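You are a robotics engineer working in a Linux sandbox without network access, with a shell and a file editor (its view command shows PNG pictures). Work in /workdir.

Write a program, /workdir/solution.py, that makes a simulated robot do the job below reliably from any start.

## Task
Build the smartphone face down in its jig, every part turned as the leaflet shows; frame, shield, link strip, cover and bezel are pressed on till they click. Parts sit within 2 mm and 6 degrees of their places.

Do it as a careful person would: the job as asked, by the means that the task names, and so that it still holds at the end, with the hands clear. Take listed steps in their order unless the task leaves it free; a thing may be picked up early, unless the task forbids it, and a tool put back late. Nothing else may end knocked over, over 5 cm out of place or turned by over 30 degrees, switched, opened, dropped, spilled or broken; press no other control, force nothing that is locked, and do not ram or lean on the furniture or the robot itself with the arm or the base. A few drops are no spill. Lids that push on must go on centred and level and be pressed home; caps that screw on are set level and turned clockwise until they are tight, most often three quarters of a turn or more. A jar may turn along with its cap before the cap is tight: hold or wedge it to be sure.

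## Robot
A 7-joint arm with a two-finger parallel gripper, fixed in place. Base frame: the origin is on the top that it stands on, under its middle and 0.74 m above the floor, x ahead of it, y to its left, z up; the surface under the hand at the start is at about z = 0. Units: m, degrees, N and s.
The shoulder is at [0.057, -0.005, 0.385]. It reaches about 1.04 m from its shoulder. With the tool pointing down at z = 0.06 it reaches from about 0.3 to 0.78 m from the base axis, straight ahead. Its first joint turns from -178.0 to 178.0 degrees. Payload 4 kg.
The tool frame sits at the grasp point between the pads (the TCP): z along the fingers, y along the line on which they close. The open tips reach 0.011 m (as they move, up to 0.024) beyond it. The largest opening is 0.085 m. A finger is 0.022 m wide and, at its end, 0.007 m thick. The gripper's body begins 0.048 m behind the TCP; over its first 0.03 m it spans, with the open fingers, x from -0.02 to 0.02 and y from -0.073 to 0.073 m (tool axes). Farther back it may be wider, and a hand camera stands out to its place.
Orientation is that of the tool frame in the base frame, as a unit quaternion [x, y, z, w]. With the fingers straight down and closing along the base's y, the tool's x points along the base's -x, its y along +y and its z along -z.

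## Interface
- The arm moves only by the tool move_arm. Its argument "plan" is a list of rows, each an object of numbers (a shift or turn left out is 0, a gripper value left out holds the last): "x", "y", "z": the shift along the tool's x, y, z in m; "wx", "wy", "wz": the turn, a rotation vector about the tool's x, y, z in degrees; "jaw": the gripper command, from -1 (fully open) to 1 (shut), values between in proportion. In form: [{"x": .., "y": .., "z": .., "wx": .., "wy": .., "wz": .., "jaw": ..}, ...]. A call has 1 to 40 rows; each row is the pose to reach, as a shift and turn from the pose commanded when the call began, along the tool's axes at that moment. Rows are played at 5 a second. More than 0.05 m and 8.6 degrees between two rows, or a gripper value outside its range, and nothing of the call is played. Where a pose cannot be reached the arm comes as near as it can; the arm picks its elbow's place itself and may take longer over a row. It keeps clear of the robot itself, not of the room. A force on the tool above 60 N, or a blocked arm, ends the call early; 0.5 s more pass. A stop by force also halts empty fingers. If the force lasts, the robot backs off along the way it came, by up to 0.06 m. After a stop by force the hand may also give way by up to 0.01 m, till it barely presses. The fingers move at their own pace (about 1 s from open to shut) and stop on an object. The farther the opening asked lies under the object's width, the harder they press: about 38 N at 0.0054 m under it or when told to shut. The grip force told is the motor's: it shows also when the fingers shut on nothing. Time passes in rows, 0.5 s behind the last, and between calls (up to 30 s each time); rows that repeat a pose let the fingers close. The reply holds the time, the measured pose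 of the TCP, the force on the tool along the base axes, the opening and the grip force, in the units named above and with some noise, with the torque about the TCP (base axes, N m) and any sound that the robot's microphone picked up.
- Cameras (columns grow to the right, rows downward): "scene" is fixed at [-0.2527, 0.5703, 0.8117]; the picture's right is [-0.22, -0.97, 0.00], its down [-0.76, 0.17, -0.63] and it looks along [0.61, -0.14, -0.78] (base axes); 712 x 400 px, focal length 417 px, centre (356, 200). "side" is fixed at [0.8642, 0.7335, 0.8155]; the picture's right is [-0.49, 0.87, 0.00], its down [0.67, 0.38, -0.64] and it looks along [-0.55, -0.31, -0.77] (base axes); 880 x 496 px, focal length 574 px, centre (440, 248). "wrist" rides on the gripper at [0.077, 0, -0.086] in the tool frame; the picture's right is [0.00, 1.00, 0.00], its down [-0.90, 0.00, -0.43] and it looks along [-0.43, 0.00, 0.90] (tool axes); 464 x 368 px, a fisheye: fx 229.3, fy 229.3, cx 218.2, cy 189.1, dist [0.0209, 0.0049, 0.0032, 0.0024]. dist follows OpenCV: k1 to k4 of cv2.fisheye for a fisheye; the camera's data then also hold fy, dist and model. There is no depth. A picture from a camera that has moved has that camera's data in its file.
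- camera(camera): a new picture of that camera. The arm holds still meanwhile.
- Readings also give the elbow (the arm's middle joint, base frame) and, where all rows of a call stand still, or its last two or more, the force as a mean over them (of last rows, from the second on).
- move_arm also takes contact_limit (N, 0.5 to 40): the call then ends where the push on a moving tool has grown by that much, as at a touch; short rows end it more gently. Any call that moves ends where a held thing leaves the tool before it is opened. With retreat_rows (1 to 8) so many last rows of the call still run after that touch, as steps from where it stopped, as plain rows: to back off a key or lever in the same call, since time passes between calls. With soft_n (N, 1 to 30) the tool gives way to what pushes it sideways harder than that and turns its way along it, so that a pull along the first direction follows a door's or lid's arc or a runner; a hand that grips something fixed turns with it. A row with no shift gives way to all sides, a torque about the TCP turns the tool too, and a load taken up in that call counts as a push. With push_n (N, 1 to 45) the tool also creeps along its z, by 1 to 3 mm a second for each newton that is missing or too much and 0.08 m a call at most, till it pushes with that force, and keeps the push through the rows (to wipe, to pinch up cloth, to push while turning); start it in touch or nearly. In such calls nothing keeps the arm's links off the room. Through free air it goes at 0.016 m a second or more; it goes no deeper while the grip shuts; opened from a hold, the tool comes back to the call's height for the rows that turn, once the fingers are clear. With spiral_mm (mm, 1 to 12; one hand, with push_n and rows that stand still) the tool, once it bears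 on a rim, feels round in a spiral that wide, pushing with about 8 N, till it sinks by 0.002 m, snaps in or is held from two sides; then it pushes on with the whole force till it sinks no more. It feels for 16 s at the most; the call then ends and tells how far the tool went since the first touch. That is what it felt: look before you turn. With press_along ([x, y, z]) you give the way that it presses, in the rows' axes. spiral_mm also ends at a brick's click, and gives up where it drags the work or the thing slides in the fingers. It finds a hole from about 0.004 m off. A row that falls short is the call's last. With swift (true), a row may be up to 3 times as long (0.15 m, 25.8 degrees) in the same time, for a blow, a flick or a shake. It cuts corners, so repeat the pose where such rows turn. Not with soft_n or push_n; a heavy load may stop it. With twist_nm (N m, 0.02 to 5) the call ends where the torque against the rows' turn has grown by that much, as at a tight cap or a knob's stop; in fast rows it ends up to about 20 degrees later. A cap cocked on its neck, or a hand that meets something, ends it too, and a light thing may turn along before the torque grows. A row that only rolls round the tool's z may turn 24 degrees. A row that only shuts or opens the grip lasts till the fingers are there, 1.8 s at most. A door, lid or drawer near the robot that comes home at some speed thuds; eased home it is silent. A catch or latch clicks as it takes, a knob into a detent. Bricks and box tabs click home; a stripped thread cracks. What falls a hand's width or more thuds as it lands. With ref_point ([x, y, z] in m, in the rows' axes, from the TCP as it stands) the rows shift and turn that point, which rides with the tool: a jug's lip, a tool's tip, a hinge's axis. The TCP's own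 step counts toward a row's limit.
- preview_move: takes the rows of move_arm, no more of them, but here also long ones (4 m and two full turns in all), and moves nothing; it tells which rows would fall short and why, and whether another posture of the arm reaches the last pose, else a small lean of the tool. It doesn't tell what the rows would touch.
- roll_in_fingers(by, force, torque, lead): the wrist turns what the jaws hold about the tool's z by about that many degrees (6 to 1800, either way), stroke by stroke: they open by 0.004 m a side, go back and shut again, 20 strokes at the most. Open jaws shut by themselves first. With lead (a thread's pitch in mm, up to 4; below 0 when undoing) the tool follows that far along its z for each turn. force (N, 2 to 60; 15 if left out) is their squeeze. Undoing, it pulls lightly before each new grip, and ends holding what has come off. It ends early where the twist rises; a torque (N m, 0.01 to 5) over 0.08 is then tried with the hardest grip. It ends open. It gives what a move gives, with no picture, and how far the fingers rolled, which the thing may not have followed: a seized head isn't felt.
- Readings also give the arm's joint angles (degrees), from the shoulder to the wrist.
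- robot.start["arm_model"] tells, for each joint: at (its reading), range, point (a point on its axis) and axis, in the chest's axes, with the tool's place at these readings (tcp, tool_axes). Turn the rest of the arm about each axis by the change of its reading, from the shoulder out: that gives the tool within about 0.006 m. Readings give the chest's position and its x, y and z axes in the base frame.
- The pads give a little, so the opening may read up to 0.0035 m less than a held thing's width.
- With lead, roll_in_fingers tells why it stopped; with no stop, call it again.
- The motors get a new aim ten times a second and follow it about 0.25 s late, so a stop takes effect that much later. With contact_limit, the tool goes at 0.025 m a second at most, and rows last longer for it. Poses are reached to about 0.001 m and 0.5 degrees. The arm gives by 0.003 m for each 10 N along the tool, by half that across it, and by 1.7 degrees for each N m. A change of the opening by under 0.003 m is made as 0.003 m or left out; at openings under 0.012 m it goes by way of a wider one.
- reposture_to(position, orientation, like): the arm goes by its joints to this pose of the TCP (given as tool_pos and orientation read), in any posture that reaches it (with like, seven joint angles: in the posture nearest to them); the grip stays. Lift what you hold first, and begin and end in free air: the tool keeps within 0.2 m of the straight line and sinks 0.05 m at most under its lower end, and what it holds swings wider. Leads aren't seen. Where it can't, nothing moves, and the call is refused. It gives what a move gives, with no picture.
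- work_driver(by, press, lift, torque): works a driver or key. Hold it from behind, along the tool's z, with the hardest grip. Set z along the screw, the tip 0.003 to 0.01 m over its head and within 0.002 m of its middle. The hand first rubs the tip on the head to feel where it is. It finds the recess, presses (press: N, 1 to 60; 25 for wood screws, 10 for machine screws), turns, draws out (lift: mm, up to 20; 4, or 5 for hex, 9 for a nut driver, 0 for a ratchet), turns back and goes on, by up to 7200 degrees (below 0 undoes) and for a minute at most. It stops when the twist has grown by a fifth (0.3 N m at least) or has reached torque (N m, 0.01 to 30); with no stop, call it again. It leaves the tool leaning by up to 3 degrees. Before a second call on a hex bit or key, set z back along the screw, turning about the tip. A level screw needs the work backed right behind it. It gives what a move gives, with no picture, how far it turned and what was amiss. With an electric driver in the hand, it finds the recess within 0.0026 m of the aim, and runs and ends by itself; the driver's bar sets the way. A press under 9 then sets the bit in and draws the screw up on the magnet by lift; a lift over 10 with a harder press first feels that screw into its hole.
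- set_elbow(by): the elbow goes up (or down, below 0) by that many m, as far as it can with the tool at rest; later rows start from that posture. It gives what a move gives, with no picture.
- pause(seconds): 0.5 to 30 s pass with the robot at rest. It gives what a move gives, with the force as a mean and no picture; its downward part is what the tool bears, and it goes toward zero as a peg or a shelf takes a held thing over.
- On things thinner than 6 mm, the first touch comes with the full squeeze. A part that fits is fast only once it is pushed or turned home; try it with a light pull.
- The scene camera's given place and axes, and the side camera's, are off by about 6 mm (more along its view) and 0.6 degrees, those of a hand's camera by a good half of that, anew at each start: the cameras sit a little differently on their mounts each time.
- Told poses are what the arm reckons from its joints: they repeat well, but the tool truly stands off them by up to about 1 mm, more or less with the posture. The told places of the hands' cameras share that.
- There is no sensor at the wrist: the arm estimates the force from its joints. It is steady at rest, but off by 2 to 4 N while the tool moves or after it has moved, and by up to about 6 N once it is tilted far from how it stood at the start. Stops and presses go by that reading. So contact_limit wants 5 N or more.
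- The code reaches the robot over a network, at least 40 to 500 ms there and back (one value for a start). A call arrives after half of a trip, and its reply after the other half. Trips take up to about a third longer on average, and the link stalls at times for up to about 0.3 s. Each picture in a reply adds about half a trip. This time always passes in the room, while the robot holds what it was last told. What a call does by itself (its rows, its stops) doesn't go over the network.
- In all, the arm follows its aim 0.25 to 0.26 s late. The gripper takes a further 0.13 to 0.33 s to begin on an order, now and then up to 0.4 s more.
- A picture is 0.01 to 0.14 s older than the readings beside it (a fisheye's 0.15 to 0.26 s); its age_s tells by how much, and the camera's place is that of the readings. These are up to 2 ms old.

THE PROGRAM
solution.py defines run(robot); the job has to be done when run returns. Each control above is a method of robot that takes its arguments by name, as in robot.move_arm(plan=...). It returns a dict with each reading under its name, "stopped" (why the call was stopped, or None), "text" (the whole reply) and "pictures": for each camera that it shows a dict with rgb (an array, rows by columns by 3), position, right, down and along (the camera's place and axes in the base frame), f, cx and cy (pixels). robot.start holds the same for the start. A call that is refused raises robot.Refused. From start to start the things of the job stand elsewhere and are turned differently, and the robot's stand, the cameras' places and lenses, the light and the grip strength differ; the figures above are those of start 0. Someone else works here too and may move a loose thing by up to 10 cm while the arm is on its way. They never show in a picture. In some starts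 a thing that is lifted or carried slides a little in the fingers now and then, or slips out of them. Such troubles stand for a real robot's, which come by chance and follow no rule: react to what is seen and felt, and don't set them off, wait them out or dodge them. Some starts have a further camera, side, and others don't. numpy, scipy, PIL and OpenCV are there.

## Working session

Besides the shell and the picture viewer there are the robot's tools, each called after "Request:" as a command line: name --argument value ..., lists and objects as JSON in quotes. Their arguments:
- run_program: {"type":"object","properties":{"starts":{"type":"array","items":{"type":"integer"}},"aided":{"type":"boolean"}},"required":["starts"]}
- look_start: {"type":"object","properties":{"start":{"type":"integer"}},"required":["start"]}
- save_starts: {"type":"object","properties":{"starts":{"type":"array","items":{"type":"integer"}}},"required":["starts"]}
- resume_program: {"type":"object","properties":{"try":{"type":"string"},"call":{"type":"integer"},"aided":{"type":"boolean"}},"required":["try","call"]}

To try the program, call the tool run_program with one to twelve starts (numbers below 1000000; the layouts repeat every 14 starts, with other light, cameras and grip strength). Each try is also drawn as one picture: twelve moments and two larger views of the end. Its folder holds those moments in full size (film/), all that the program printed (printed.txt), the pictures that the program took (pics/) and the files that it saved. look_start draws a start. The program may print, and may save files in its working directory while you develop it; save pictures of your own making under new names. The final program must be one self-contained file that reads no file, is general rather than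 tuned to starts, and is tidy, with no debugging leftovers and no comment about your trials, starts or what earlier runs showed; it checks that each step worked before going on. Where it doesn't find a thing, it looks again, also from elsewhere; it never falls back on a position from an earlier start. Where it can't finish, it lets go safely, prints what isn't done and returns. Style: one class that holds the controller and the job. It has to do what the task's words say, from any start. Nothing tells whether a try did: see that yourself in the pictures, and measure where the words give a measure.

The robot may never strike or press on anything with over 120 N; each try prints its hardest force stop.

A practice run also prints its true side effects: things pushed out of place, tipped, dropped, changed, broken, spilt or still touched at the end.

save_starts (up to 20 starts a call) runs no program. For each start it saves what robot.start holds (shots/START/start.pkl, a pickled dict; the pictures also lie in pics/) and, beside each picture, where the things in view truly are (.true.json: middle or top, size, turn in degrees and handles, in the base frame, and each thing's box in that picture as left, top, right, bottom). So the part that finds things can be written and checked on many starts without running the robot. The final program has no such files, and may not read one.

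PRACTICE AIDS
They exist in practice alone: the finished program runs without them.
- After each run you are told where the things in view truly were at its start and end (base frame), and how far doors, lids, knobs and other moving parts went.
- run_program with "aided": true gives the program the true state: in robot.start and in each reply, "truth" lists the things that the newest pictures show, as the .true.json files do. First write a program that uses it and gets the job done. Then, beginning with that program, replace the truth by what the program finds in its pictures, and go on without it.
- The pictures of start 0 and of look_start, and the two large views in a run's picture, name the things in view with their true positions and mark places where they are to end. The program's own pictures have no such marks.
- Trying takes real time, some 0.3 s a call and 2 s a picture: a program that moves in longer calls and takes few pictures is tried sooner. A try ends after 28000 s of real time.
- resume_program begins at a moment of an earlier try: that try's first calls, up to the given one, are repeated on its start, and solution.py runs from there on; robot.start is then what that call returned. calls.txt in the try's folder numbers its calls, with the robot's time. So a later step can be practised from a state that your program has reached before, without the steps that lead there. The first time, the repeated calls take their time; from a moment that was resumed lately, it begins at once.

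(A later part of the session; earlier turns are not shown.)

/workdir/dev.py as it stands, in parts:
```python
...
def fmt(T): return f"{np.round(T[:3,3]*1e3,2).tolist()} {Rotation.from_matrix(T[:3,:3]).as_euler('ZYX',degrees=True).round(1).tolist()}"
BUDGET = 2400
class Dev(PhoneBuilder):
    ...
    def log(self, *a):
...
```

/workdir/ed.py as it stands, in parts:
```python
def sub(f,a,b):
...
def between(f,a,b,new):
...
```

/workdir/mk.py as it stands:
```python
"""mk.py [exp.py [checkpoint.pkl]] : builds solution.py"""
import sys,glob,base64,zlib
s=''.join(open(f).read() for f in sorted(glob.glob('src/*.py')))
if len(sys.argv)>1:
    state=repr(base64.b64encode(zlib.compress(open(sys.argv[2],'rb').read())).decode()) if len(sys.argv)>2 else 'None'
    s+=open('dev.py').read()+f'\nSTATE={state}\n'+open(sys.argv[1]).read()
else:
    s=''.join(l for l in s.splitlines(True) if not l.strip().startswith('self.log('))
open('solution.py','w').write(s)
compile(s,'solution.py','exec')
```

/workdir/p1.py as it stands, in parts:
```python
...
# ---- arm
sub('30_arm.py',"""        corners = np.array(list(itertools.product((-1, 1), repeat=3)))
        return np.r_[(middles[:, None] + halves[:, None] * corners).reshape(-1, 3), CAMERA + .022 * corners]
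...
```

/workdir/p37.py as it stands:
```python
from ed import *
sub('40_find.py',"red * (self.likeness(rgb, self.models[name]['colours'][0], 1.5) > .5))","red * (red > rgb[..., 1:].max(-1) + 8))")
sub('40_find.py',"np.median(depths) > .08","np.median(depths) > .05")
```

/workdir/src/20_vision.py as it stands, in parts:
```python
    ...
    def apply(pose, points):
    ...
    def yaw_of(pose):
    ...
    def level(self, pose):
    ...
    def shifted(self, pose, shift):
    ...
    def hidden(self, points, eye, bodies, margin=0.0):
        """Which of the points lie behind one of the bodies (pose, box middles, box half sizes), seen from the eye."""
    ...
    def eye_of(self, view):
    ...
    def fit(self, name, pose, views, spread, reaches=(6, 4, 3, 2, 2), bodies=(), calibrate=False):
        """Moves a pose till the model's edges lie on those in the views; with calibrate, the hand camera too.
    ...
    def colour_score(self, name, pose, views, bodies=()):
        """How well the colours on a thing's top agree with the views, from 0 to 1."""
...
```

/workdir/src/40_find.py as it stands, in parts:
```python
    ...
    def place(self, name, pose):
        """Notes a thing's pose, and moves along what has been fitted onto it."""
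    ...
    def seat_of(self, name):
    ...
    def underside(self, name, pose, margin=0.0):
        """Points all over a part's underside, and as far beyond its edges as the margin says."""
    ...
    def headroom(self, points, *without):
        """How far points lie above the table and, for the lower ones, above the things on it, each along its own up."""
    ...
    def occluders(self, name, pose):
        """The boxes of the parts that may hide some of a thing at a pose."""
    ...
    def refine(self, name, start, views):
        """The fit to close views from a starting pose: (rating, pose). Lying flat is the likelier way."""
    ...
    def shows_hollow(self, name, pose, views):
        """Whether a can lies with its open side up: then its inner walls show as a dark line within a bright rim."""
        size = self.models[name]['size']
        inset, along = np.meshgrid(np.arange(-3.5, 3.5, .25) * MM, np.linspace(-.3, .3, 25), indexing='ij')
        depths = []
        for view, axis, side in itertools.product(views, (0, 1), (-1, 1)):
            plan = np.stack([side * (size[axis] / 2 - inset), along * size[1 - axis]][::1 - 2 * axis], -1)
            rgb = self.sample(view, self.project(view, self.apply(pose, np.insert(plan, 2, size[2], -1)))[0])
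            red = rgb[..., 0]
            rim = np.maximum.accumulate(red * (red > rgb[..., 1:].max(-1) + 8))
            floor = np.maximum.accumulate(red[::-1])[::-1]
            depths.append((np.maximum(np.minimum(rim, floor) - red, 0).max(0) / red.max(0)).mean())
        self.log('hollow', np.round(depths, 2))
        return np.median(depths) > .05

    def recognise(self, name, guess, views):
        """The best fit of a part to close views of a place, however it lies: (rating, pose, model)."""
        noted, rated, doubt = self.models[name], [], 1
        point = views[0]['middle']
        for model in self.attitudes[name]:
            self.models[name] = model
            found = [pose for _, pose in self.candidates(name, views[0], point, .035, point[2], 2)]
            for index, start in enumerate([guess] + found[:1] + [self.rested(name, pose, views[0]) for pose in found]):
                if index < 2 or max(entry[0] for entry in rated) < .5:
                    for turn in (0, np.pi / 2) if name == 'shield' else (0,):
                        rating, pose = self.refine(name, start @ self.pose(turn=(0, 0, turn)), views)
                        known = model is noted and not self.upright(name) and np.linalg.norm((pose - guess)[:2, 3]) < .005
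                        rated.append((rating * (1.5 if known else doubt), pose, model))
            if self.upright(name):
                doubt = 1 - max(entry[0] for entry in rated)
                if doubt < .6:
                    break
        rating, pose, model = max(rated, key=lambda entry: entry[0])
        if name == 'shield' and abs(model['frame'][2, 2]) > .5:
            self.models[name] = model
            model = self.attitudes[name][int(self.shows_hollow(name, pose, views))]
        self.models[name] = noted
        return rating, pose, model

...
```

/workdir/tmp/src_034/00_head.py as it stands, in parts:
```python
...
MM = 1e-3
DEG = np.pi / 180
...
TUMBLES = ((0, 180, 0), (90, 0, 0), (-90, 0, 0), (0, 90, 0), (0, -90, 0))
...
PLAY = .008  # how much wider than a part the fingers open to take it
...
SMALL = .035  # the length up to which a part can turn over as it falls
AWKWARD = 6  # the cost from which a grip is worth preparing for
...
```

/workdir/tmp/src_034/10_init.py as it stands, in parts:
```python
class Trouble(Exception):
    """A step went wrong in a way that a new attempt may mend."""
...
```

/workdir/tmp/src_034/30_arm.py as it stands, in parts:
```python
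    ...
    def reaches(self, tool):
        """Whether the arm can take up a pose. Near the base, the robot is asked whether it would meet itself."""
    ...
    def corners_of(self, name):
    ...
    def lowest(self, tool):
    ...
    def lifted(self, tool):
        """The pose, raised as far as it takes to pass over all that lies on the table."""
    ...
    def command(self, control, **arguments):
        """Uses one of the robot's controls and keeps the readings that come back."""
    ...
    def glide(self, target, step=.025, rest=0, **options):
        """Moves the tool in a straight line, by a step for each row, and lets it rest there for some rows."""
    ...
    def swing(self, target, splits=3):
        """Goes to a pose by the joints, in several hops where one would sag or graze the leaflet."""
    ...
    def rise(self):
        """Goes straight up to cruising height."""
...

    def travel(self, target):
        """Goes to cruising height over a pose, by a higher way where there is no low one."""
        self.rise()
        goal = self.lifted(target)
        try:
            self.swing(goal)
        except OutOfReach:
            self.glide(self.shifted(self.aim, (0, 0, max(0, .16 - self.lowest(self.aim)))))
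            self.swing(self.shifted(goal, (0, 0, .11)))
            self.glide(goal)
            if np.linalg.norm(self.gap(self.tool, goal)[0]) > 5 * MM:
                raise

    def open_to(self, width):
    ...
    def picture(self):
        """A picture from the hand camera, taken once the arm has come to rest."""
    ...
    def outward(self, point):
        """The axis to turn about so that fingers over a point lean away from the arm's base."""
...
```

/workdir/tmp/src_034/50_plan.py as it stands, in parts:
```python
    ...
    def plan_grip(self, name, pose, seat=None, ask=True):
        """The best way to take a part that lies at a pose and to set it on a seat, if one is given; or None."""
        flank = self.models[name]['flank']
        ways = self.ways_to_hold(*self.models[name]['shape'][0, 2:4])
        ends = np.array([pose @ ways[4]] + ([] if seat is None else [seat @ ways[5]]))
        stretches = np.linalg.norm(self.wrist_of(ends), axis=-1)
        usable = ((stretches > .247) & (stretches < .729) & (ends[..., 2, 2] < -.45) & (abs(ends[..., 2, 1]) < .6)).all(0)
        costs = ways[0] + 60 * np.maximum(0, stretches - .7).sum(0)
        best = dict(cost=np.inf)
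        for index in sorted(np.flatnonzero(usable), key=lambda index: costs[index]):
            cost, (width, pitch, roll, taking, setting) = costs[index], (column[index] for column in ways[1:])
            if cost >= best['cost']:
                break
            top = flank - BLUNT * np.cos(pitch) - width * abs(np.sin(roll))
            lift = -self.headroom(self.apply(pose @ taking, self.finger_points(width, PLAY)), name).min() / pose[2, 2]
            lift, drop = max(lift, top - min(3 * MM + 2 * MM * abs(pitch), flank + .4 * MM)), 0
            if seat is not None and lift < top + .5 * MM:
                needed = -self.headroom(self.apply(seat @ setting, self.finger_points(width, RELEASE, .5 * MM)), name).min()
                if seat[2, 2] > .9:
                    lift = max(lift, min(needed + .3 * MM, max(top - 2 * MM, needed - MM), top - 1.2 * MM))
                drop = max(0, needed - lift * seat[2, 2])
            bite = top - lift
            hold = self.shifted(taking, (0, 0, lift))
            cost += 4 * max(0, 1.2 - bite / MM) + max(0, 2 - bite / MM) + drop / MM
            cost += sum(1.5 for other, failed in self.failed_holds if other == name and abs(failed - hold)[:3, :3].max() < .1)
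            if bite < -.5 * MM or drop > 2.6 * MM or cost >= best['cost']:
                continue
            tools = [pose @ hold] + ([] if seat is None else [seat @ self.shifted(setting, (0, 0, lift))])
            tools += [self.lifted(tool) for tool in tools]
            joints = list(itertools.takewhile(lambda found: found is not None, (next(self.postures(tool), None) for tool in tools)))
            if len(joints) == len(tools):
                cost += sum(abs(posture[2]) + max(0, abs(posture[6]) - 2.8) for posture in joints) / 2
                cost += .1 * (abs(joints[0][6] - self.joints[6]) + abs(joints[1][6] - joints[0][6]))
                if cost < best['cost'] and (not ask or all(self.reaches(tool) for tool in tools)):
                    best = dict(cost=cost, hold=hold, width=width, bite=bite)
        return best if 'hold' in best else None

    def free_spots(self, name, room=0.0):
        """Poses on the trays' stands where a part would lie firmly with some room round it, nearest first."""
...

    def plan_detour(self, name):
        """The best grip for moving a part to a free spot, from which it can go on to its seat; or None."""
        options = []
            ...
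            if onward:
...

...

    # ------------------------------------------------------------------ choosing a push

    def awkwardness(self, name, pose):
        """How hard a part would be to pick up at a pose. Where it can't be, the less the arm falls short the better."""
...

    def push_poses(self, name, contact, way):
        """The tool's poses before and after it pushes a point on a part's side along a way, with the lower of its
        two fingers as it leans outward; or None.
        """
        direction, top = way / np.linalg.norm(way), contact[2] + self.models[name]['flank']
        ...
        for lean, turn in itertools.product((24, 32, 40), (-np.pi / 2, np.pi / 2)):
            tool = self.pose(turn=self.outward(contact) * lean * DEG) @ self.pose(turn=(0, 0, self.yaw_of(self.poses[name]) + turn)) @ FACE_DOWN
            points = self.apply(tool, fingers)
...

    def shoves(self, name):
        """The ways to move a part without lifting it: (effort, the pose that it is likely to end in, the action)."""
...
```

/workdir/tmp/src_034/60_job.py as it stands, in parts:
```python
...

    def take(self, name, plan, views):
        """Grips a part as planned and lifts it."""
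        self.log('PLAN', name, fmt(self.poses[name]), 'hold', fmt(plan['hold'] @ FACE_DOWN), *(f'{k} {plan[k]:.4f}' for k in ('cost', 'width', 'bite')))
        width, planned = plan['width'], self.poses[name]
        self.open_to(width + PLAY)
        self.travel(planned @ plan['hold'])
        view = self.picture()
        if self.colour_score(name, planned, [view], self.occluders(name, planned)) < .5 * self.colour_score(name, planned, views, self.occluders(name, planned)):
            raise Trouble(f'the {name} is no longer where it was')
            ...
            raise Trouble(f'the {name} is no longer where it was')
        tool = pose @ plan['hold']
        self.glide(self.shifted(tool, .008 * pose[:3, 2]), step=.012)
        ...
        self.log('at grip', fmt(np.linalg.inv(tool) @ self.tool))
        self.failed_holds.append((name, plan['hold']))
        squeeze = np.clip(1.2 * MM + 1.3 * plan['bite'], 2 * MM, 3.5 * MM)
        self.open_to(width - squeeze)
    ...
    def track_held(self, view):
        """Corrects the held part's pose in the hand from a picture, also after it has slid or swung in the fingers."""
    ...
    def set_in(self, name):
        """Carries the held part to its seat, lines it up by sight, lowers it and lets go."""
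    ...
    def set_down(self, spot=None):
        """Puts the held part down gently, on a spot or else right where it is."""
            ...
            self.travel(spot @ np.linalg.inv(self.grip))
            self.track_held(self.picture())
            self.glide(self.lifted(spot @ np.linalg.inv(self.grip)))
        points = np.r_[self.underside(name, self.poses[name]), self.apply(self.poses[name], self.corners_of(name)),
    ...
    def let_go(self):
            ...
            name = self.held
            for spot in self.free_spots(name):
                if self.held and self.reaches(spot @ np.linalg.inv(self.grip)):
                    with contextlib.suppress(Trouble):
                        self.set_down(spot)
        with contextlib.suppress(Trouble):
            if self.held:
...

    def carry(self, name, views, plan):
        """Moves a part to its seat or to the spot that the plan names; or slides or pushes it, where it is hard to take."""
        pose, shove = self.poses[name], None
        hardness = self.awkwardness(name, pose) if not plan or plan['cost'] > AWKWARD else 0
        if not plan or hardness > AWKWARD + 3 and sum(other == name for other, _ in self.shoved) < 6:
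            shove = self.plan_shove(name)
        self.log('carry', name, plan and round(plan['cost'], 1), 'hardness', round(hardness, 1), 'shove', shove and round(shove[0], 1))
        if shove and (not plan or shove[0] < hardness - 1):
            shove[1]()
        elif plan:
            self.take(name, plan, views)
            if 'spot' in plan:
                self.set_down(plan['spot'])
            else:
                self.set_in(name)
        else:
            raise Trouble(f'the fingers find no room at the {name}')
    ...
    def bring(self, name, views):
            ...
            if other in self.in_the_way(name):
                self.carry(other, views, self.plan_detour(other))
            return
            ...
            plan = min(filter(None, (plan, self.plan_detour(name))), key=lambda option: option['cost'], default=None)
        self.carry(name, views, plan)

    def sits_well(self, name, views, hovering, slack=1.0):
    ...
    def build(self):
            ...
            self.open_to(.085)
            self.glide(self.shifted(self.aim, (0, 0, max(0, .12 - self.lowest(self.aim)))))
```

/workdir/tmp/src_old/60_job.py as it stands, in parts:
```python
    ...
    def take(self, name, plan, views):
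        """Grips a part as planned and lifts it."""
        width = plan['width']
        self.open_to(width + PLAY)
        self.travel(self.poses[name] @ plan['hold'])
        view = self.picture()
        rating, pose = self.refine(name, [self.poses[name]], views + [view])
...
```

```bash
cd /workdir && cat > p38.py <<'E'
from ed import *
sub('40_find.py',"np.median(depths) > .05","np.median(depths) > .03")
sub('40_find.py','''            self.models[name] = model
            model = self.attitudes[name][int(self.shows_hollow(name, pose, views))]
''','''            self.models[name] = model
            self.models[name] = model = self.attitudes[name][int(self.shows_hollow(name, pose, views))]
            pose = pose if self.upright(name) else self.refine(name, pose, views)[1]
''')
# grips
sub('50_plan.py','''            cost += 4 * max(0, 1.2 - bite / MM) + max(0, 2 - bite / MM) + drop / MM
            cost += sum(1.5 for other, failed in self.failed_holds if other == name and abs(failed - hold)[:3, :3].max() < .1)
''','''            cost += 4 * (1 + len(failed)) * max(0, 1.2 - bite / MM) + max(0, 2 - bite / MM) + drop / MM
            cost += sum(1.5 for earlier in failed if abs(earlier - hold)[:3, :3].max() < .1)
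''')
sub('50_plan.py','''        best = dict(cost=np.inf)
''','''        best, failed = dict(cost=np.inf), [hold for other, hold in self.failed_holds if other == name]
''')
sub('50_plan.py','''                cost += sum(abs(posture[2]) + max(0, abs(posture[6]) - 2.8) for posture in joints) / 2
''','''                cost += sum(abs(posture[2]) / 2 + max(0, abs(posture[6]) - 2.8) / 2
                            + (posture[3] > 125 * DEG and abs(posture[4]) > 70 * DEG) for posture in joints)
''')
between('50_plan.py','    def plan_detour','    # ------------------------------------------------------------------ choosing a push','''    def plan_move(self, name, spots):
        """The best grip for moving a part to one of some spots, each given with a cost of its own; or None."""
        plans = [(self.plan_grip(name, self.poses[name], spot, ask=False), spot, extra) for spot, extra in spots]
        best = dict(cost=np.inf)
        for cost, spot, extra in sorted(((plan['cost'] + extra, spot, extra) for plan, spot, extra in plans if plan),
                                        key=lambda option: option[0]):
            plan = cost < best['cost'] and self.plan_grip(name, self.poses[name], spot)
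            if plan and plan['cost'] + extra < best['cost']:
                best = dict(plan, spot=spot, cost=plan['cost'] + extra)
        return best if 'spot' in best else None

    def plan_detour(self, name):
        """The best grip for moving a part to a free spot, from which it can go on to its seat; or None."""
        upright, spots = self.upright(name), []
        for spot in self.free_spots(name, 0 if upright else .011)[:12]:
            onward = self.plan_grip(name, spot, self.seat_of(name) if upright else None, ask=False)
            if onward and (upright or np.linalg.norm((spot - self.poses[name])[:2, 3]) > .02):
                spots.append((spot, onward['cost'] + 1))
        return self.plan_move(name, spots)

    def plan_righting(self, name):
        """The best grip for turning a part from its face onto an edge, or from an edge upright, on a free spot; or None.
        A part that is too thin to stand is let go a little higher up, and leaning so far that it topples upright.
        """
        up, thin = self.models[name]['frame'][:3, 2], self.models[name]['size'][2] < 3.5 * MM
        turns = np.radians(TUMBLES[1:]) * (1.25 if thin else 1) if up[2] < -.5 else [np.cross(up, (0, 0, 60 * DEG))]
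        spots = []
        for spot, turn in itertools.product(self.free_spots(name, .011)[:12], turns):
            corners = self.apply(self.pose(turn=turn), self.corners_of(name))
            spot = spot @ self.pose(-np.append(corners.mean(0)[:2], corners[:, 2].min() - .014 * thin), turn)
            spots.append((spot, 2 * np.linalg.norm((spot - self.poses[name])[:2, 3])))
        return self.plan_move(name, spots)

''')
# pushes
sub('50_plan.py','''    def push_poses(self, name, contact, way):
        """The tool's poses before and after it pushes a point on a part's side along a way, with the lower of its
        two fingers as it leans outward; or None.
''','''    def push_poses(self, name, yaw, contact, way):
        """The tool's poses before and after it pushes a point on the side of a part with that yaw along a way,
        with the lower of its two fingers as it leans outward; or None.
''')
sub('50_plan.py','self.pose(turn=(0, 0, self.yaw_of(self.poses[name]) + turn))','self.pose(turn=(0, 0, yaw + turn))')
between('50_plan.py','    def shoves(self',None,'''    def shoves(self, name, pose):
        """The ways to move a part on from a pose without lifting it: (effort, the pose that it is likely to end in, the action).
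        A finger that pulls a tall part toward the arm leans on its edge, and so drags it more than it turns it.
        """
        width, length, height = self.models[name]['size']
        inward = np.cross((0, 0, -1), self.outward(pose[:3, 3]))
        for share, bearing, turn in itertools.product((.1, .25, .5), range(0, 360, 60), (0, -25, 25) if length < SMALL else (0,)):
            shift = share * max(.025, (width + length) / 2) * self.pose(turn=(0, 0, bearing * DEG))[:3, :3] @ inward
            goal = self.pose(pose[:3, 3] + shift, (0, 0, turn * DEG)) @ self.pose(-pose[:3, 3]) @ pose
            yield 1 + share + abs(turn) / 60, goal, functools.partial(self.slide, name, goal)
        for side, end, distance in itertools.product((-1, 1), (-1, 1), (.01, .02, .031)) if length > .1 else ():
            way = -side * distance * self.level(pose)[:3, 0]
            path = self.push_poses(name, self.yaw_of(pose), self.apply(pose, np.array([side * width / 2, .4 * end * length, 0])), way)
            turning = .2 if way @ inward > 0 and height > .006 else 1
            pivot = np.array([0, -.55 * end * length, 0])
            goal = pose @ self.pose(pivot, (0, 0, turning * side * end * distance / (.95 * length))) @ self.pose(-pivot)
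            goal = self.shifted(goal, (1 - turning) * way)
            if path:
                yield 1, goal, functools.partial(self.push, name, goal, *path)

    def plan_shove(self, name):
        """The first of up to four shoves after which a part is easiest to pick up: (its awkwardness then, the action); or None."""
        sunk = min(0, self.headroom(self.underside(name, self.poses[name], -MM), name).min())
        series, ends = [(0, 0, self.poses[name], None)], []
        for _ in range(4):
            options = []
            for _, spent, pose, first in series:
                for effort, goal, action in self.shoves(name, pose):
                    if all(self.headroom(self.underside(name, stop, -MM), name).min() > sunk - MM for stop in ((pose + goal) / 2, goal)):
                        effort += spent + sum(4 for other, earlier in self.shoved
                                              if other == name and abs(self.apply(earlier - goal, self.corners_of(name))).max() < .004)
                        options.append((self.awkwardness(name, goal) + effort, effort, goal, first or action))
            series = []
            for option in sorted(options, key=lambda option: option[0]):
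                if len(series) < 5 and all(abs(self.apply(option[2] - kept[2], self.corners_of(name))).max() > .008 for kept in series):
                    series.append(option)
            ends += [(total, action) for total, _, _, action in series[:1]]
            if not series or series[0][0] - series[0][1] < AWKWARD:
                break
        return min(ends, key=lambda end: end[0], default=None)
''')
sub('60_job.py',"hardness > AWKWARD + 3 and sum","hardness > AWKWARD and sum")
sub('60_job.py',"shove[0] < hardness - 1)","shove[0] < hardness - 1.5)")
sub('60_job.py','''            self.track_held(self.picture())
            self.glide(self.lifted(spot''','''            if self.upright(name) and spot[2, 2] > .9:
                self.track_held(self.picture())
            self.glide(self.lifted(spot''')
E
python3 p38.py; time python3 t8.py 2 4 5 1 3 12 13 2>&1 | cut -c1-150 | grep -v carry
```

```text
=== layout 2
  display
   take display hold [0.0, 0.0, 18.82] [90.0, 0.0, 0.0] cost 3.5387 width 0.0600 bite 0.0007
    time 0.5
  frame
   slide [45.69, 8.64, 0.0] [0.0, 0.0, 0.0]
   take frame hold [1.8, -2.53, 15.79] [91.1, 9.9, 6.1] cost 8.4836 width 0.0600 bite 0.0016
   down [698.28, -245.23, 11.0] [149.0, 0.0, 0.0]
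   take frame hold [0.0, 0.0, 17.82] [90.0, 0.0, 0.0] cost 1.9404 width 0.0600 bite 0.0012
    time 2.4
  cover
   push [28.39, -0.09, 0.0] [-3.0, 0.0, 0.0] [-39.89, 40.27, 35.0] [-89.0, -2.8, -39.9]
   push [-17.75, 2.31, 0.0] [-14.8, 0.0, 0.0] [32.58, -57.91, 35.62] [-87.8, -7.9, -31.1]
   slide [0.72, 9.27, 0.0] [0.0, 0.0, 0.0]
   push [-11.53, 0.97, 0.0] [-9.6, 0.0, 0.0] [31.35, -54.2, 35.37] [-86.2, -14.9, -28.7]
   push [9.16, -0.01, 0.0] [-1.0, 0.0, 0.0] [-44.62, 46.93, 35.36] [-86.1, -15.5, -28.3]
   push [-5.78, 0.24, 0.0] [-4.8, 0.0, 0.0] [29.81, -51.8, 35.09] [-85.5, -19.7, -25.8]
   take cover hold [1.03, 39.99, 23.81] [92.5, 39.9, 3.9] cost 8.6617 width 0.0600 bite 0.0033
   down [737.71, -268.92, 11.0] [59.0, 0.0, 0.0]
   take cover hold [0.0, 25.2, 22.52] [90.0, 0.0, 0.0] cost 1.0959 width 0.0600 bite 0.0030
    time 18.5
=== layout 4
  display
   take display hold [0.0, 2.53, 17.83] [90.0, -10.0, 0.0] cost 1.1549 width 0.0600 bite 0.0033
    time 0.3
  frame
   take frame hold [0.0, 22.67, 19.48] [-90.0, -10.0, 0.0] cost 3.4509 width 0.0600 bite 0.0012
    time 0.1
  cover
   push [28.39, -0.09, 0.0] [-3.0, 0.0, 0.0] [-39.56, 43.41, 35.8] [-87.0, -8.3, -39.3]
   push [-17.75, 2.31, 0.0] [-14.8, 0.0, 0.0] [31.87, -55.38, 35.92] [-86.6, -12.6, -29.7]
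   push [9.16, -0.01, 0.0] [-1.0, 0.0, 0.0] [-44.66, 47.01, 35.36] [-86.0, -15.7, -28.3]
   push [-11.53, 0.97, 0.0] [-9.6, 0.0, 0.0] [29.73, -51.7, 35.06] [-85.4, -19.9, -25.6]
   take cover hold [0.0, 14.79, 24.33] [90.0, 40.0, -0.0] cost 4.7025 width 0.0600 bite 0.0044
    time 31.5
=== layout 5
  display
   slide [6.9, -45.99, 0.0] [-0.0, 0.0, 0.0]
   push [17.75, 2.31, 0.0] [14.8, 0.0, 0.0] [-43.41, -42.87, 32.55] [-92.2, 7.8, -31.1]
   take display hold [-0.0, -39.99, 19.94] [-90.0, 40.0, 0.0] cost 5.6866 width 0.0600 bite 0.0028
    time 1.8
  frame
   take frame hold [0.0, 15.13, 19.82] [-90.0, 10.0, 0.0] cost 4.5033 width 0.0600 bite 0.0009
    time 0.3
  cover
   push [28.39, -0.09, 0.0] [-3.0, 0.0, 0.0] [-39.63, 62.06, 34.49] [-90.0, 0.1, -40.0]
   push [-17.75, 2.31, 0.0] [-14.8, 0.0, 0.0] [28.83, -60.03, 33.43] [-89.1, -4.1, -23.7]
   push [9.16, -0.01, 0.0] [-1.0, 0.0, 0.0] [-43.51, 43.45, 35.15] [-87.5, -8.9, -30.9]
   push [-11.53, 0.97, 0.0] [-9.6, 0.0, 0.0] [28.01, -56.92, 33.79] [-88.0, -10.3, -21.8]
   take cover hold [1.99, 43.38, 24.74] [97.1, 49.6, 9.3] cost 16.1121 width 0.0600 bite 0.0001
   down [726.93, -243.87, 11.0] [66.0, 0.0, 0.0]
   take cover hold [0.0, 12.6, 22.52] [90.0, 0.0, 0.0] cost 0.4611 width 0.0600 bite 0.0030
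    time 15.2
=== layout 1
  display
   take display hold [-0.0, -22.67, 19.04] [-90.0, 10.0, 0.0] cost 1.4972 width 0.0600 bite 0.0021
    time 0.4
  frame
   take frame hold [0.0, 16.39, 19.04] [-90.0, 60.0, -0.0] cost 6.1664 width 0.0600 bite 0.0012
    time 2.1
  cover
   push [18.32, -0.04, 0.0] [-1.9, 0.0, 0.0] [-47.2, 42.91, 33.73] [-88.3, -8.4, -22.6]
   take cover hold [1.04, 11.33, 24.02] [91.7, 30.0, 3.5] cost 4.9386 width 0.0600 bite 0.0032
    time 1.3
=== layout 3
  display
   take display hold [0.0, 0.0, 16.52] [90.0, 0.0, 0.0] cost 0.4266 width 0.0600 bite 0.0030
    time 0.3
  frame
   take frame hold [0.0, 14.79, 21.44] [90.0, 40.0, -0.0] cost 6.9554 width 0.0600 bite 0.0008
    time 3.1
  cover
   push [28.39, -0.09, 0.0] [-3.0, 0.0, 0.0] [-46.91, 39.33, 32.87] [-89.7, -1.3, -24.0]
   push [-17.75, 2.31, 0.0] [-14.8, 0.0, 0.0] [28.71, -59.2, 33.63] [-88.8, -5.8, -23.3]
   take cover hold [1.01, 7.94, 23.56] [91.1, 20.0, 3.2] cost 4.4539 width 0.0600 bite 0.0031
    time 8.7
=== layout 12
  display
   take display hold [0.0, 0.0, 16.52] [90.0, 0.0, 0.0] cost 0.1195 width 0.0600 bite 0.0030
    time 0.3
  frame
   take frame hold [-0.0, -29.86, 20.59] [90.0, 20.0, 0.0] cost 3.9576 width 0.0600 bite 0.0012
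    time 0.2
  cover
   push [18.32, -0.04, 0.0] [-1.9, 0.0, 0.0] [-47.17, 42.82, 33.72] [-88.4, -8.2, -22.6]
   take cover hold [1.04, 11.33, 24.02] [91.7, 30.0, 3.5] cost 4.7521 width 0.0600 bite 0.0032
    time 1.7
=== layout 13
  display
   take display hold [0.0, 12.6, 16.52] [-90.0, 0.0, 0.0] cost 0.5567 width 0.0600 bite 0.0030
    time 0.3
  frame
   take frame hold [0.0, 22.67, 19.48] [90.0, 10.0, 0.0] cost 3.1433 width 0.0600 bite 0.0012
    time 0.1
  cover
   push [28.39, -0.09, 0.0] [-3.0, 0.0, 0.0] [-46.9, 41.43, 33.49] [-88.9, -5.4, -23.4]
   push [-17.75, 2.31, 0.0] [-14.8, 0.0, 0.0] [28.07, -57.06, 33.89] [-88.1, -10.0, -21.9]
   take cover hold [0.0, 23.93, 24.76] [90.0, 30.0, 0.0] cost 3.3359 width 0.0600 bite 0.0040
    time 7.4
real	1m37.785s
user	1m37.363s
sys	0m0.142s
```

```bash
cd /workdir && cat > p39.py <<'E'
from ed import *
sub('60_job.py','''        self.failed_holds.append((name, plan['hold']))
        squeeze''','''        squeeze''')
sub('60_job.py','''        self.rise()
        self.failed_holds.pop()
''','''        self.rise()
''')
sub('60_job.py','''        elif plan:
            self.take(name, plan, views)
            if 'spot' in plan:
                self.set_down(plan['spot'])
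            else:
                self.set_in(name)
        else:''','''        elif plan:
            self.carry(name, plan, views)
        else:''')
sub('60_job.py','''                self.take(name, plan, views)
                self.set_in(name)
                return
''','''                return self.carry(name, plan, views)
''')
sub('60_job.py','''    def carry(self, name, views, plan):
        """Moves a part to its seat or to the spot that the plan names; or slides or pushes it, where it is hard to take."""
''','''    def carry(self, name, plan, views):
        """Carries a part to its seat or to the spot that the plan names. The hold counts as failed till that is done."""
        self.failed_holds.append((name, plan['hold']))
        self.take(name, plan, views)
        if 'spot' in plan:
            self.set_down(plan['spot'])
        else:
            self.set_in(name)
        self.failed_holds.pop()

    def move(self, name, plan, views):
        """Carries a part as planned; or slides or pushes it, where it is hard to take."""
''')
sub('60_job.py',"self.carry(other, views, self.plan_detour(other))","self.move(other, self.plan_detour(other), views)")
sub('60_job.py',"        self.carry(name, views, plan)\n","        self.move(name, plan, views)\n")
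between('60_job.py','''        view = self.picture()
        if self.colour_score(name, planned, [view]''','''        tool = pose @ plan['hold']''','''        pose = self.last_look(name, views)
''')
sub('60_job.py','''        width, planned = plan['width'], self.poses[name]
        self.open_to(width + PLAY)
        self.travel(planned @ plan['hold'])
''','''        width = plan['width']
        self.open_to(width + PLAY)
        self.travel(self.poses[name] @ plan['hold'])
''')
sub('60_job.py','''    def take(self, name, plan, views):''','''    def last_look(self, name, views):
        """The pose of the part under the hand. It must be where the earlier views showed it, as far as it is in sight."""
        noted, view = self.poses[name], self.picture()
        bodies = self.occluders(name, noted)
        edges = self.apply(noted, self.models[name]['points'])
        if self.hidden(edges, self.eye_of(view)[:3, 3], bodies + [view['hand']], 2 * MM).mean() > .8:
            return noted
        pose, share = self.fit(name, noted, [view], (4, 4, .02, .05, .05, 4), (6, 4, 3, 2, 2), bodies)
        self.log('last look', fmt(np.linalg.inv(noted) @ pose), share)
        faded = self.colour_score(name, noted, [view], bodies) < .5 * self.colour_score(name, noted, views, bodies)
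        if faded or share < .3 or np.linalg.norm((pose - noted)[:3, 3]) > 3 * MM:
            raise Trouble(f'the {name} is no longer where it was')
        self.place(name, pose)
        return pose

    def take(self, name, plan, views):''')
sub('60_job.py','''            for spot in self.free_spots(name):
                if self.held and self.reaches(spot @ np.linalg.inv(self.grip)):
                    with contextlib.suppress(Trouble):
                        self.set_down(spot)
''','''            spots = (spot for spot in self.free_spots(name) if self.held and self.reaches(spot @ np.linalg.inv(self.grip)))
            for spot in itertools.islice(spots, 4):
                with contextlib.suppress(Trouble):
                    self.set_down(spot)
''')
sub('30_arm.py','''            self.glide(self.shifted(self.aim, (0, 0, max(0, .16 - self.lowest(self.aim)))))
            self.swing(''','''            self.climb(.16)
            self.swing(''')
sub('30_arm.py','''    def travel(self, target):''','''    def climb(self, height):
        """Goes well up, with the elbow on top, from where the arm can turn every way."""
        self.glide(self.shifted(self.aim, (0, 0, max(0, height - self.lowest(self.aim)))))
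        if abs(self.joints[2]) > 35 * DEG:
            self.command('set_elbow', by=.3)

    def travel(self, target):''')
sub('30_arm.py','''        self.rise()
        for _, tool in sorted(options, key=lambda option: option[0]):
            with contextlib.suppress(OutOfReach):
                if self.reaches(tool):
                    self.swing(tool)
                    return dict(self.picture(), middle=point)
''','''        tools = (tool for _, tool in sorted(options, key=lambda option: option[0]) if self.reaches(tool))
        for tool in itertools.islice(tools, 12):
            with contextlib.suppress(OutOfReach):
                self.travel(tool)
                return dict(self.picture(), middle=point)
''')
sub('60_job.py','''            self.glide(self.shifted(self.aim, (0, 0, max(0, .12 - self.lowest(self.aim)))))
''','''            self.climb(.12)
''')
E
python3 p39.py; grep -h refused runs/03[34]_*/log.txt | cut -c1-140 | sed 's/^\[[0-9]* t[0-9.]*\]//' | cut -c1-110 | sort | uniq -c | sort -rn | head; for d in runs/03[34]_*; do echo $d $(grep -c refused $d/log.txt); done
```

```text
     27    refused reposture_to was refused: it found no way there; nothing moved [-0.10200586989201015, 0.29531070330
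     27    refused reposture_to was refused: it found no way there; nothing moved [-0.10197639145946494, 0.29497376327
     27    refused reposture_to was refused: it found no way there; nothing moved [-0.10188885184908539, 0.29464706100
     27    refused reposture_to was refused: it found no way there; nothing moved [-0.1017459109076357, 0.294340523167
     27    refused reposture_to was refused: it found no way there; nothing moved [-0.10155191182329021, 0.29406346376
     27    refused reposture_to was refused: it found no way there; nothing moved [-0.10131274916005849, 0.29382430109
     27    refused reposture_to was refused: it found no way there; nothing moved [-0.10103568975444069, 0.29363030201
     27    refused reposture_to was refused: it found no way there; nothing moved [-0.10072915191627767, 0.29348736107
     24    refused reposture_to was refused: it found no way there; nothing moved [-0.11906993099812699, 0.32676250271
     24    refused reposture_to was refused: it found no way there; nothing moved [-0.11904368533622364, 0.32643152120
runs/033_start0 929
runs/033_start12 1
runs/033_start5 0
runs/033_start6 4
runs/033_start8 0
runs/033_start9 7
runs/034_start0 101
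runs/034_start12 19
runs/034_start2 0
runs/034_start4 0
runs/034_start5 0
```

```bash
cd /workdir && python3 - <<'E'
from ed import *
sub('30_arm.py','itertools.islice(tools, 12)','itertools.islice(tools, 0, 40, 3)')
E
sed -i 's/^BUDGET = 2400/BUDGET = 1900/' dev.py; python3 mk.py e_job.py && python3 -m pyflakes solution.py 2>&1 | head; python3 t8.py 0 2>&1 | tail -5 | cut -c1-150; cp -r src tmp/src_035
```

```text
python3.13: No module named pyflakes
    time 0.1
  cover
      carry cover 0.3 hardness 0 shove None
   take cover hold [0.0, 12.6, 22.52] [90.0, 0.0, 0.0] cost 0.2675 width 0.0600 bite 0.0030
    time 0.0
```

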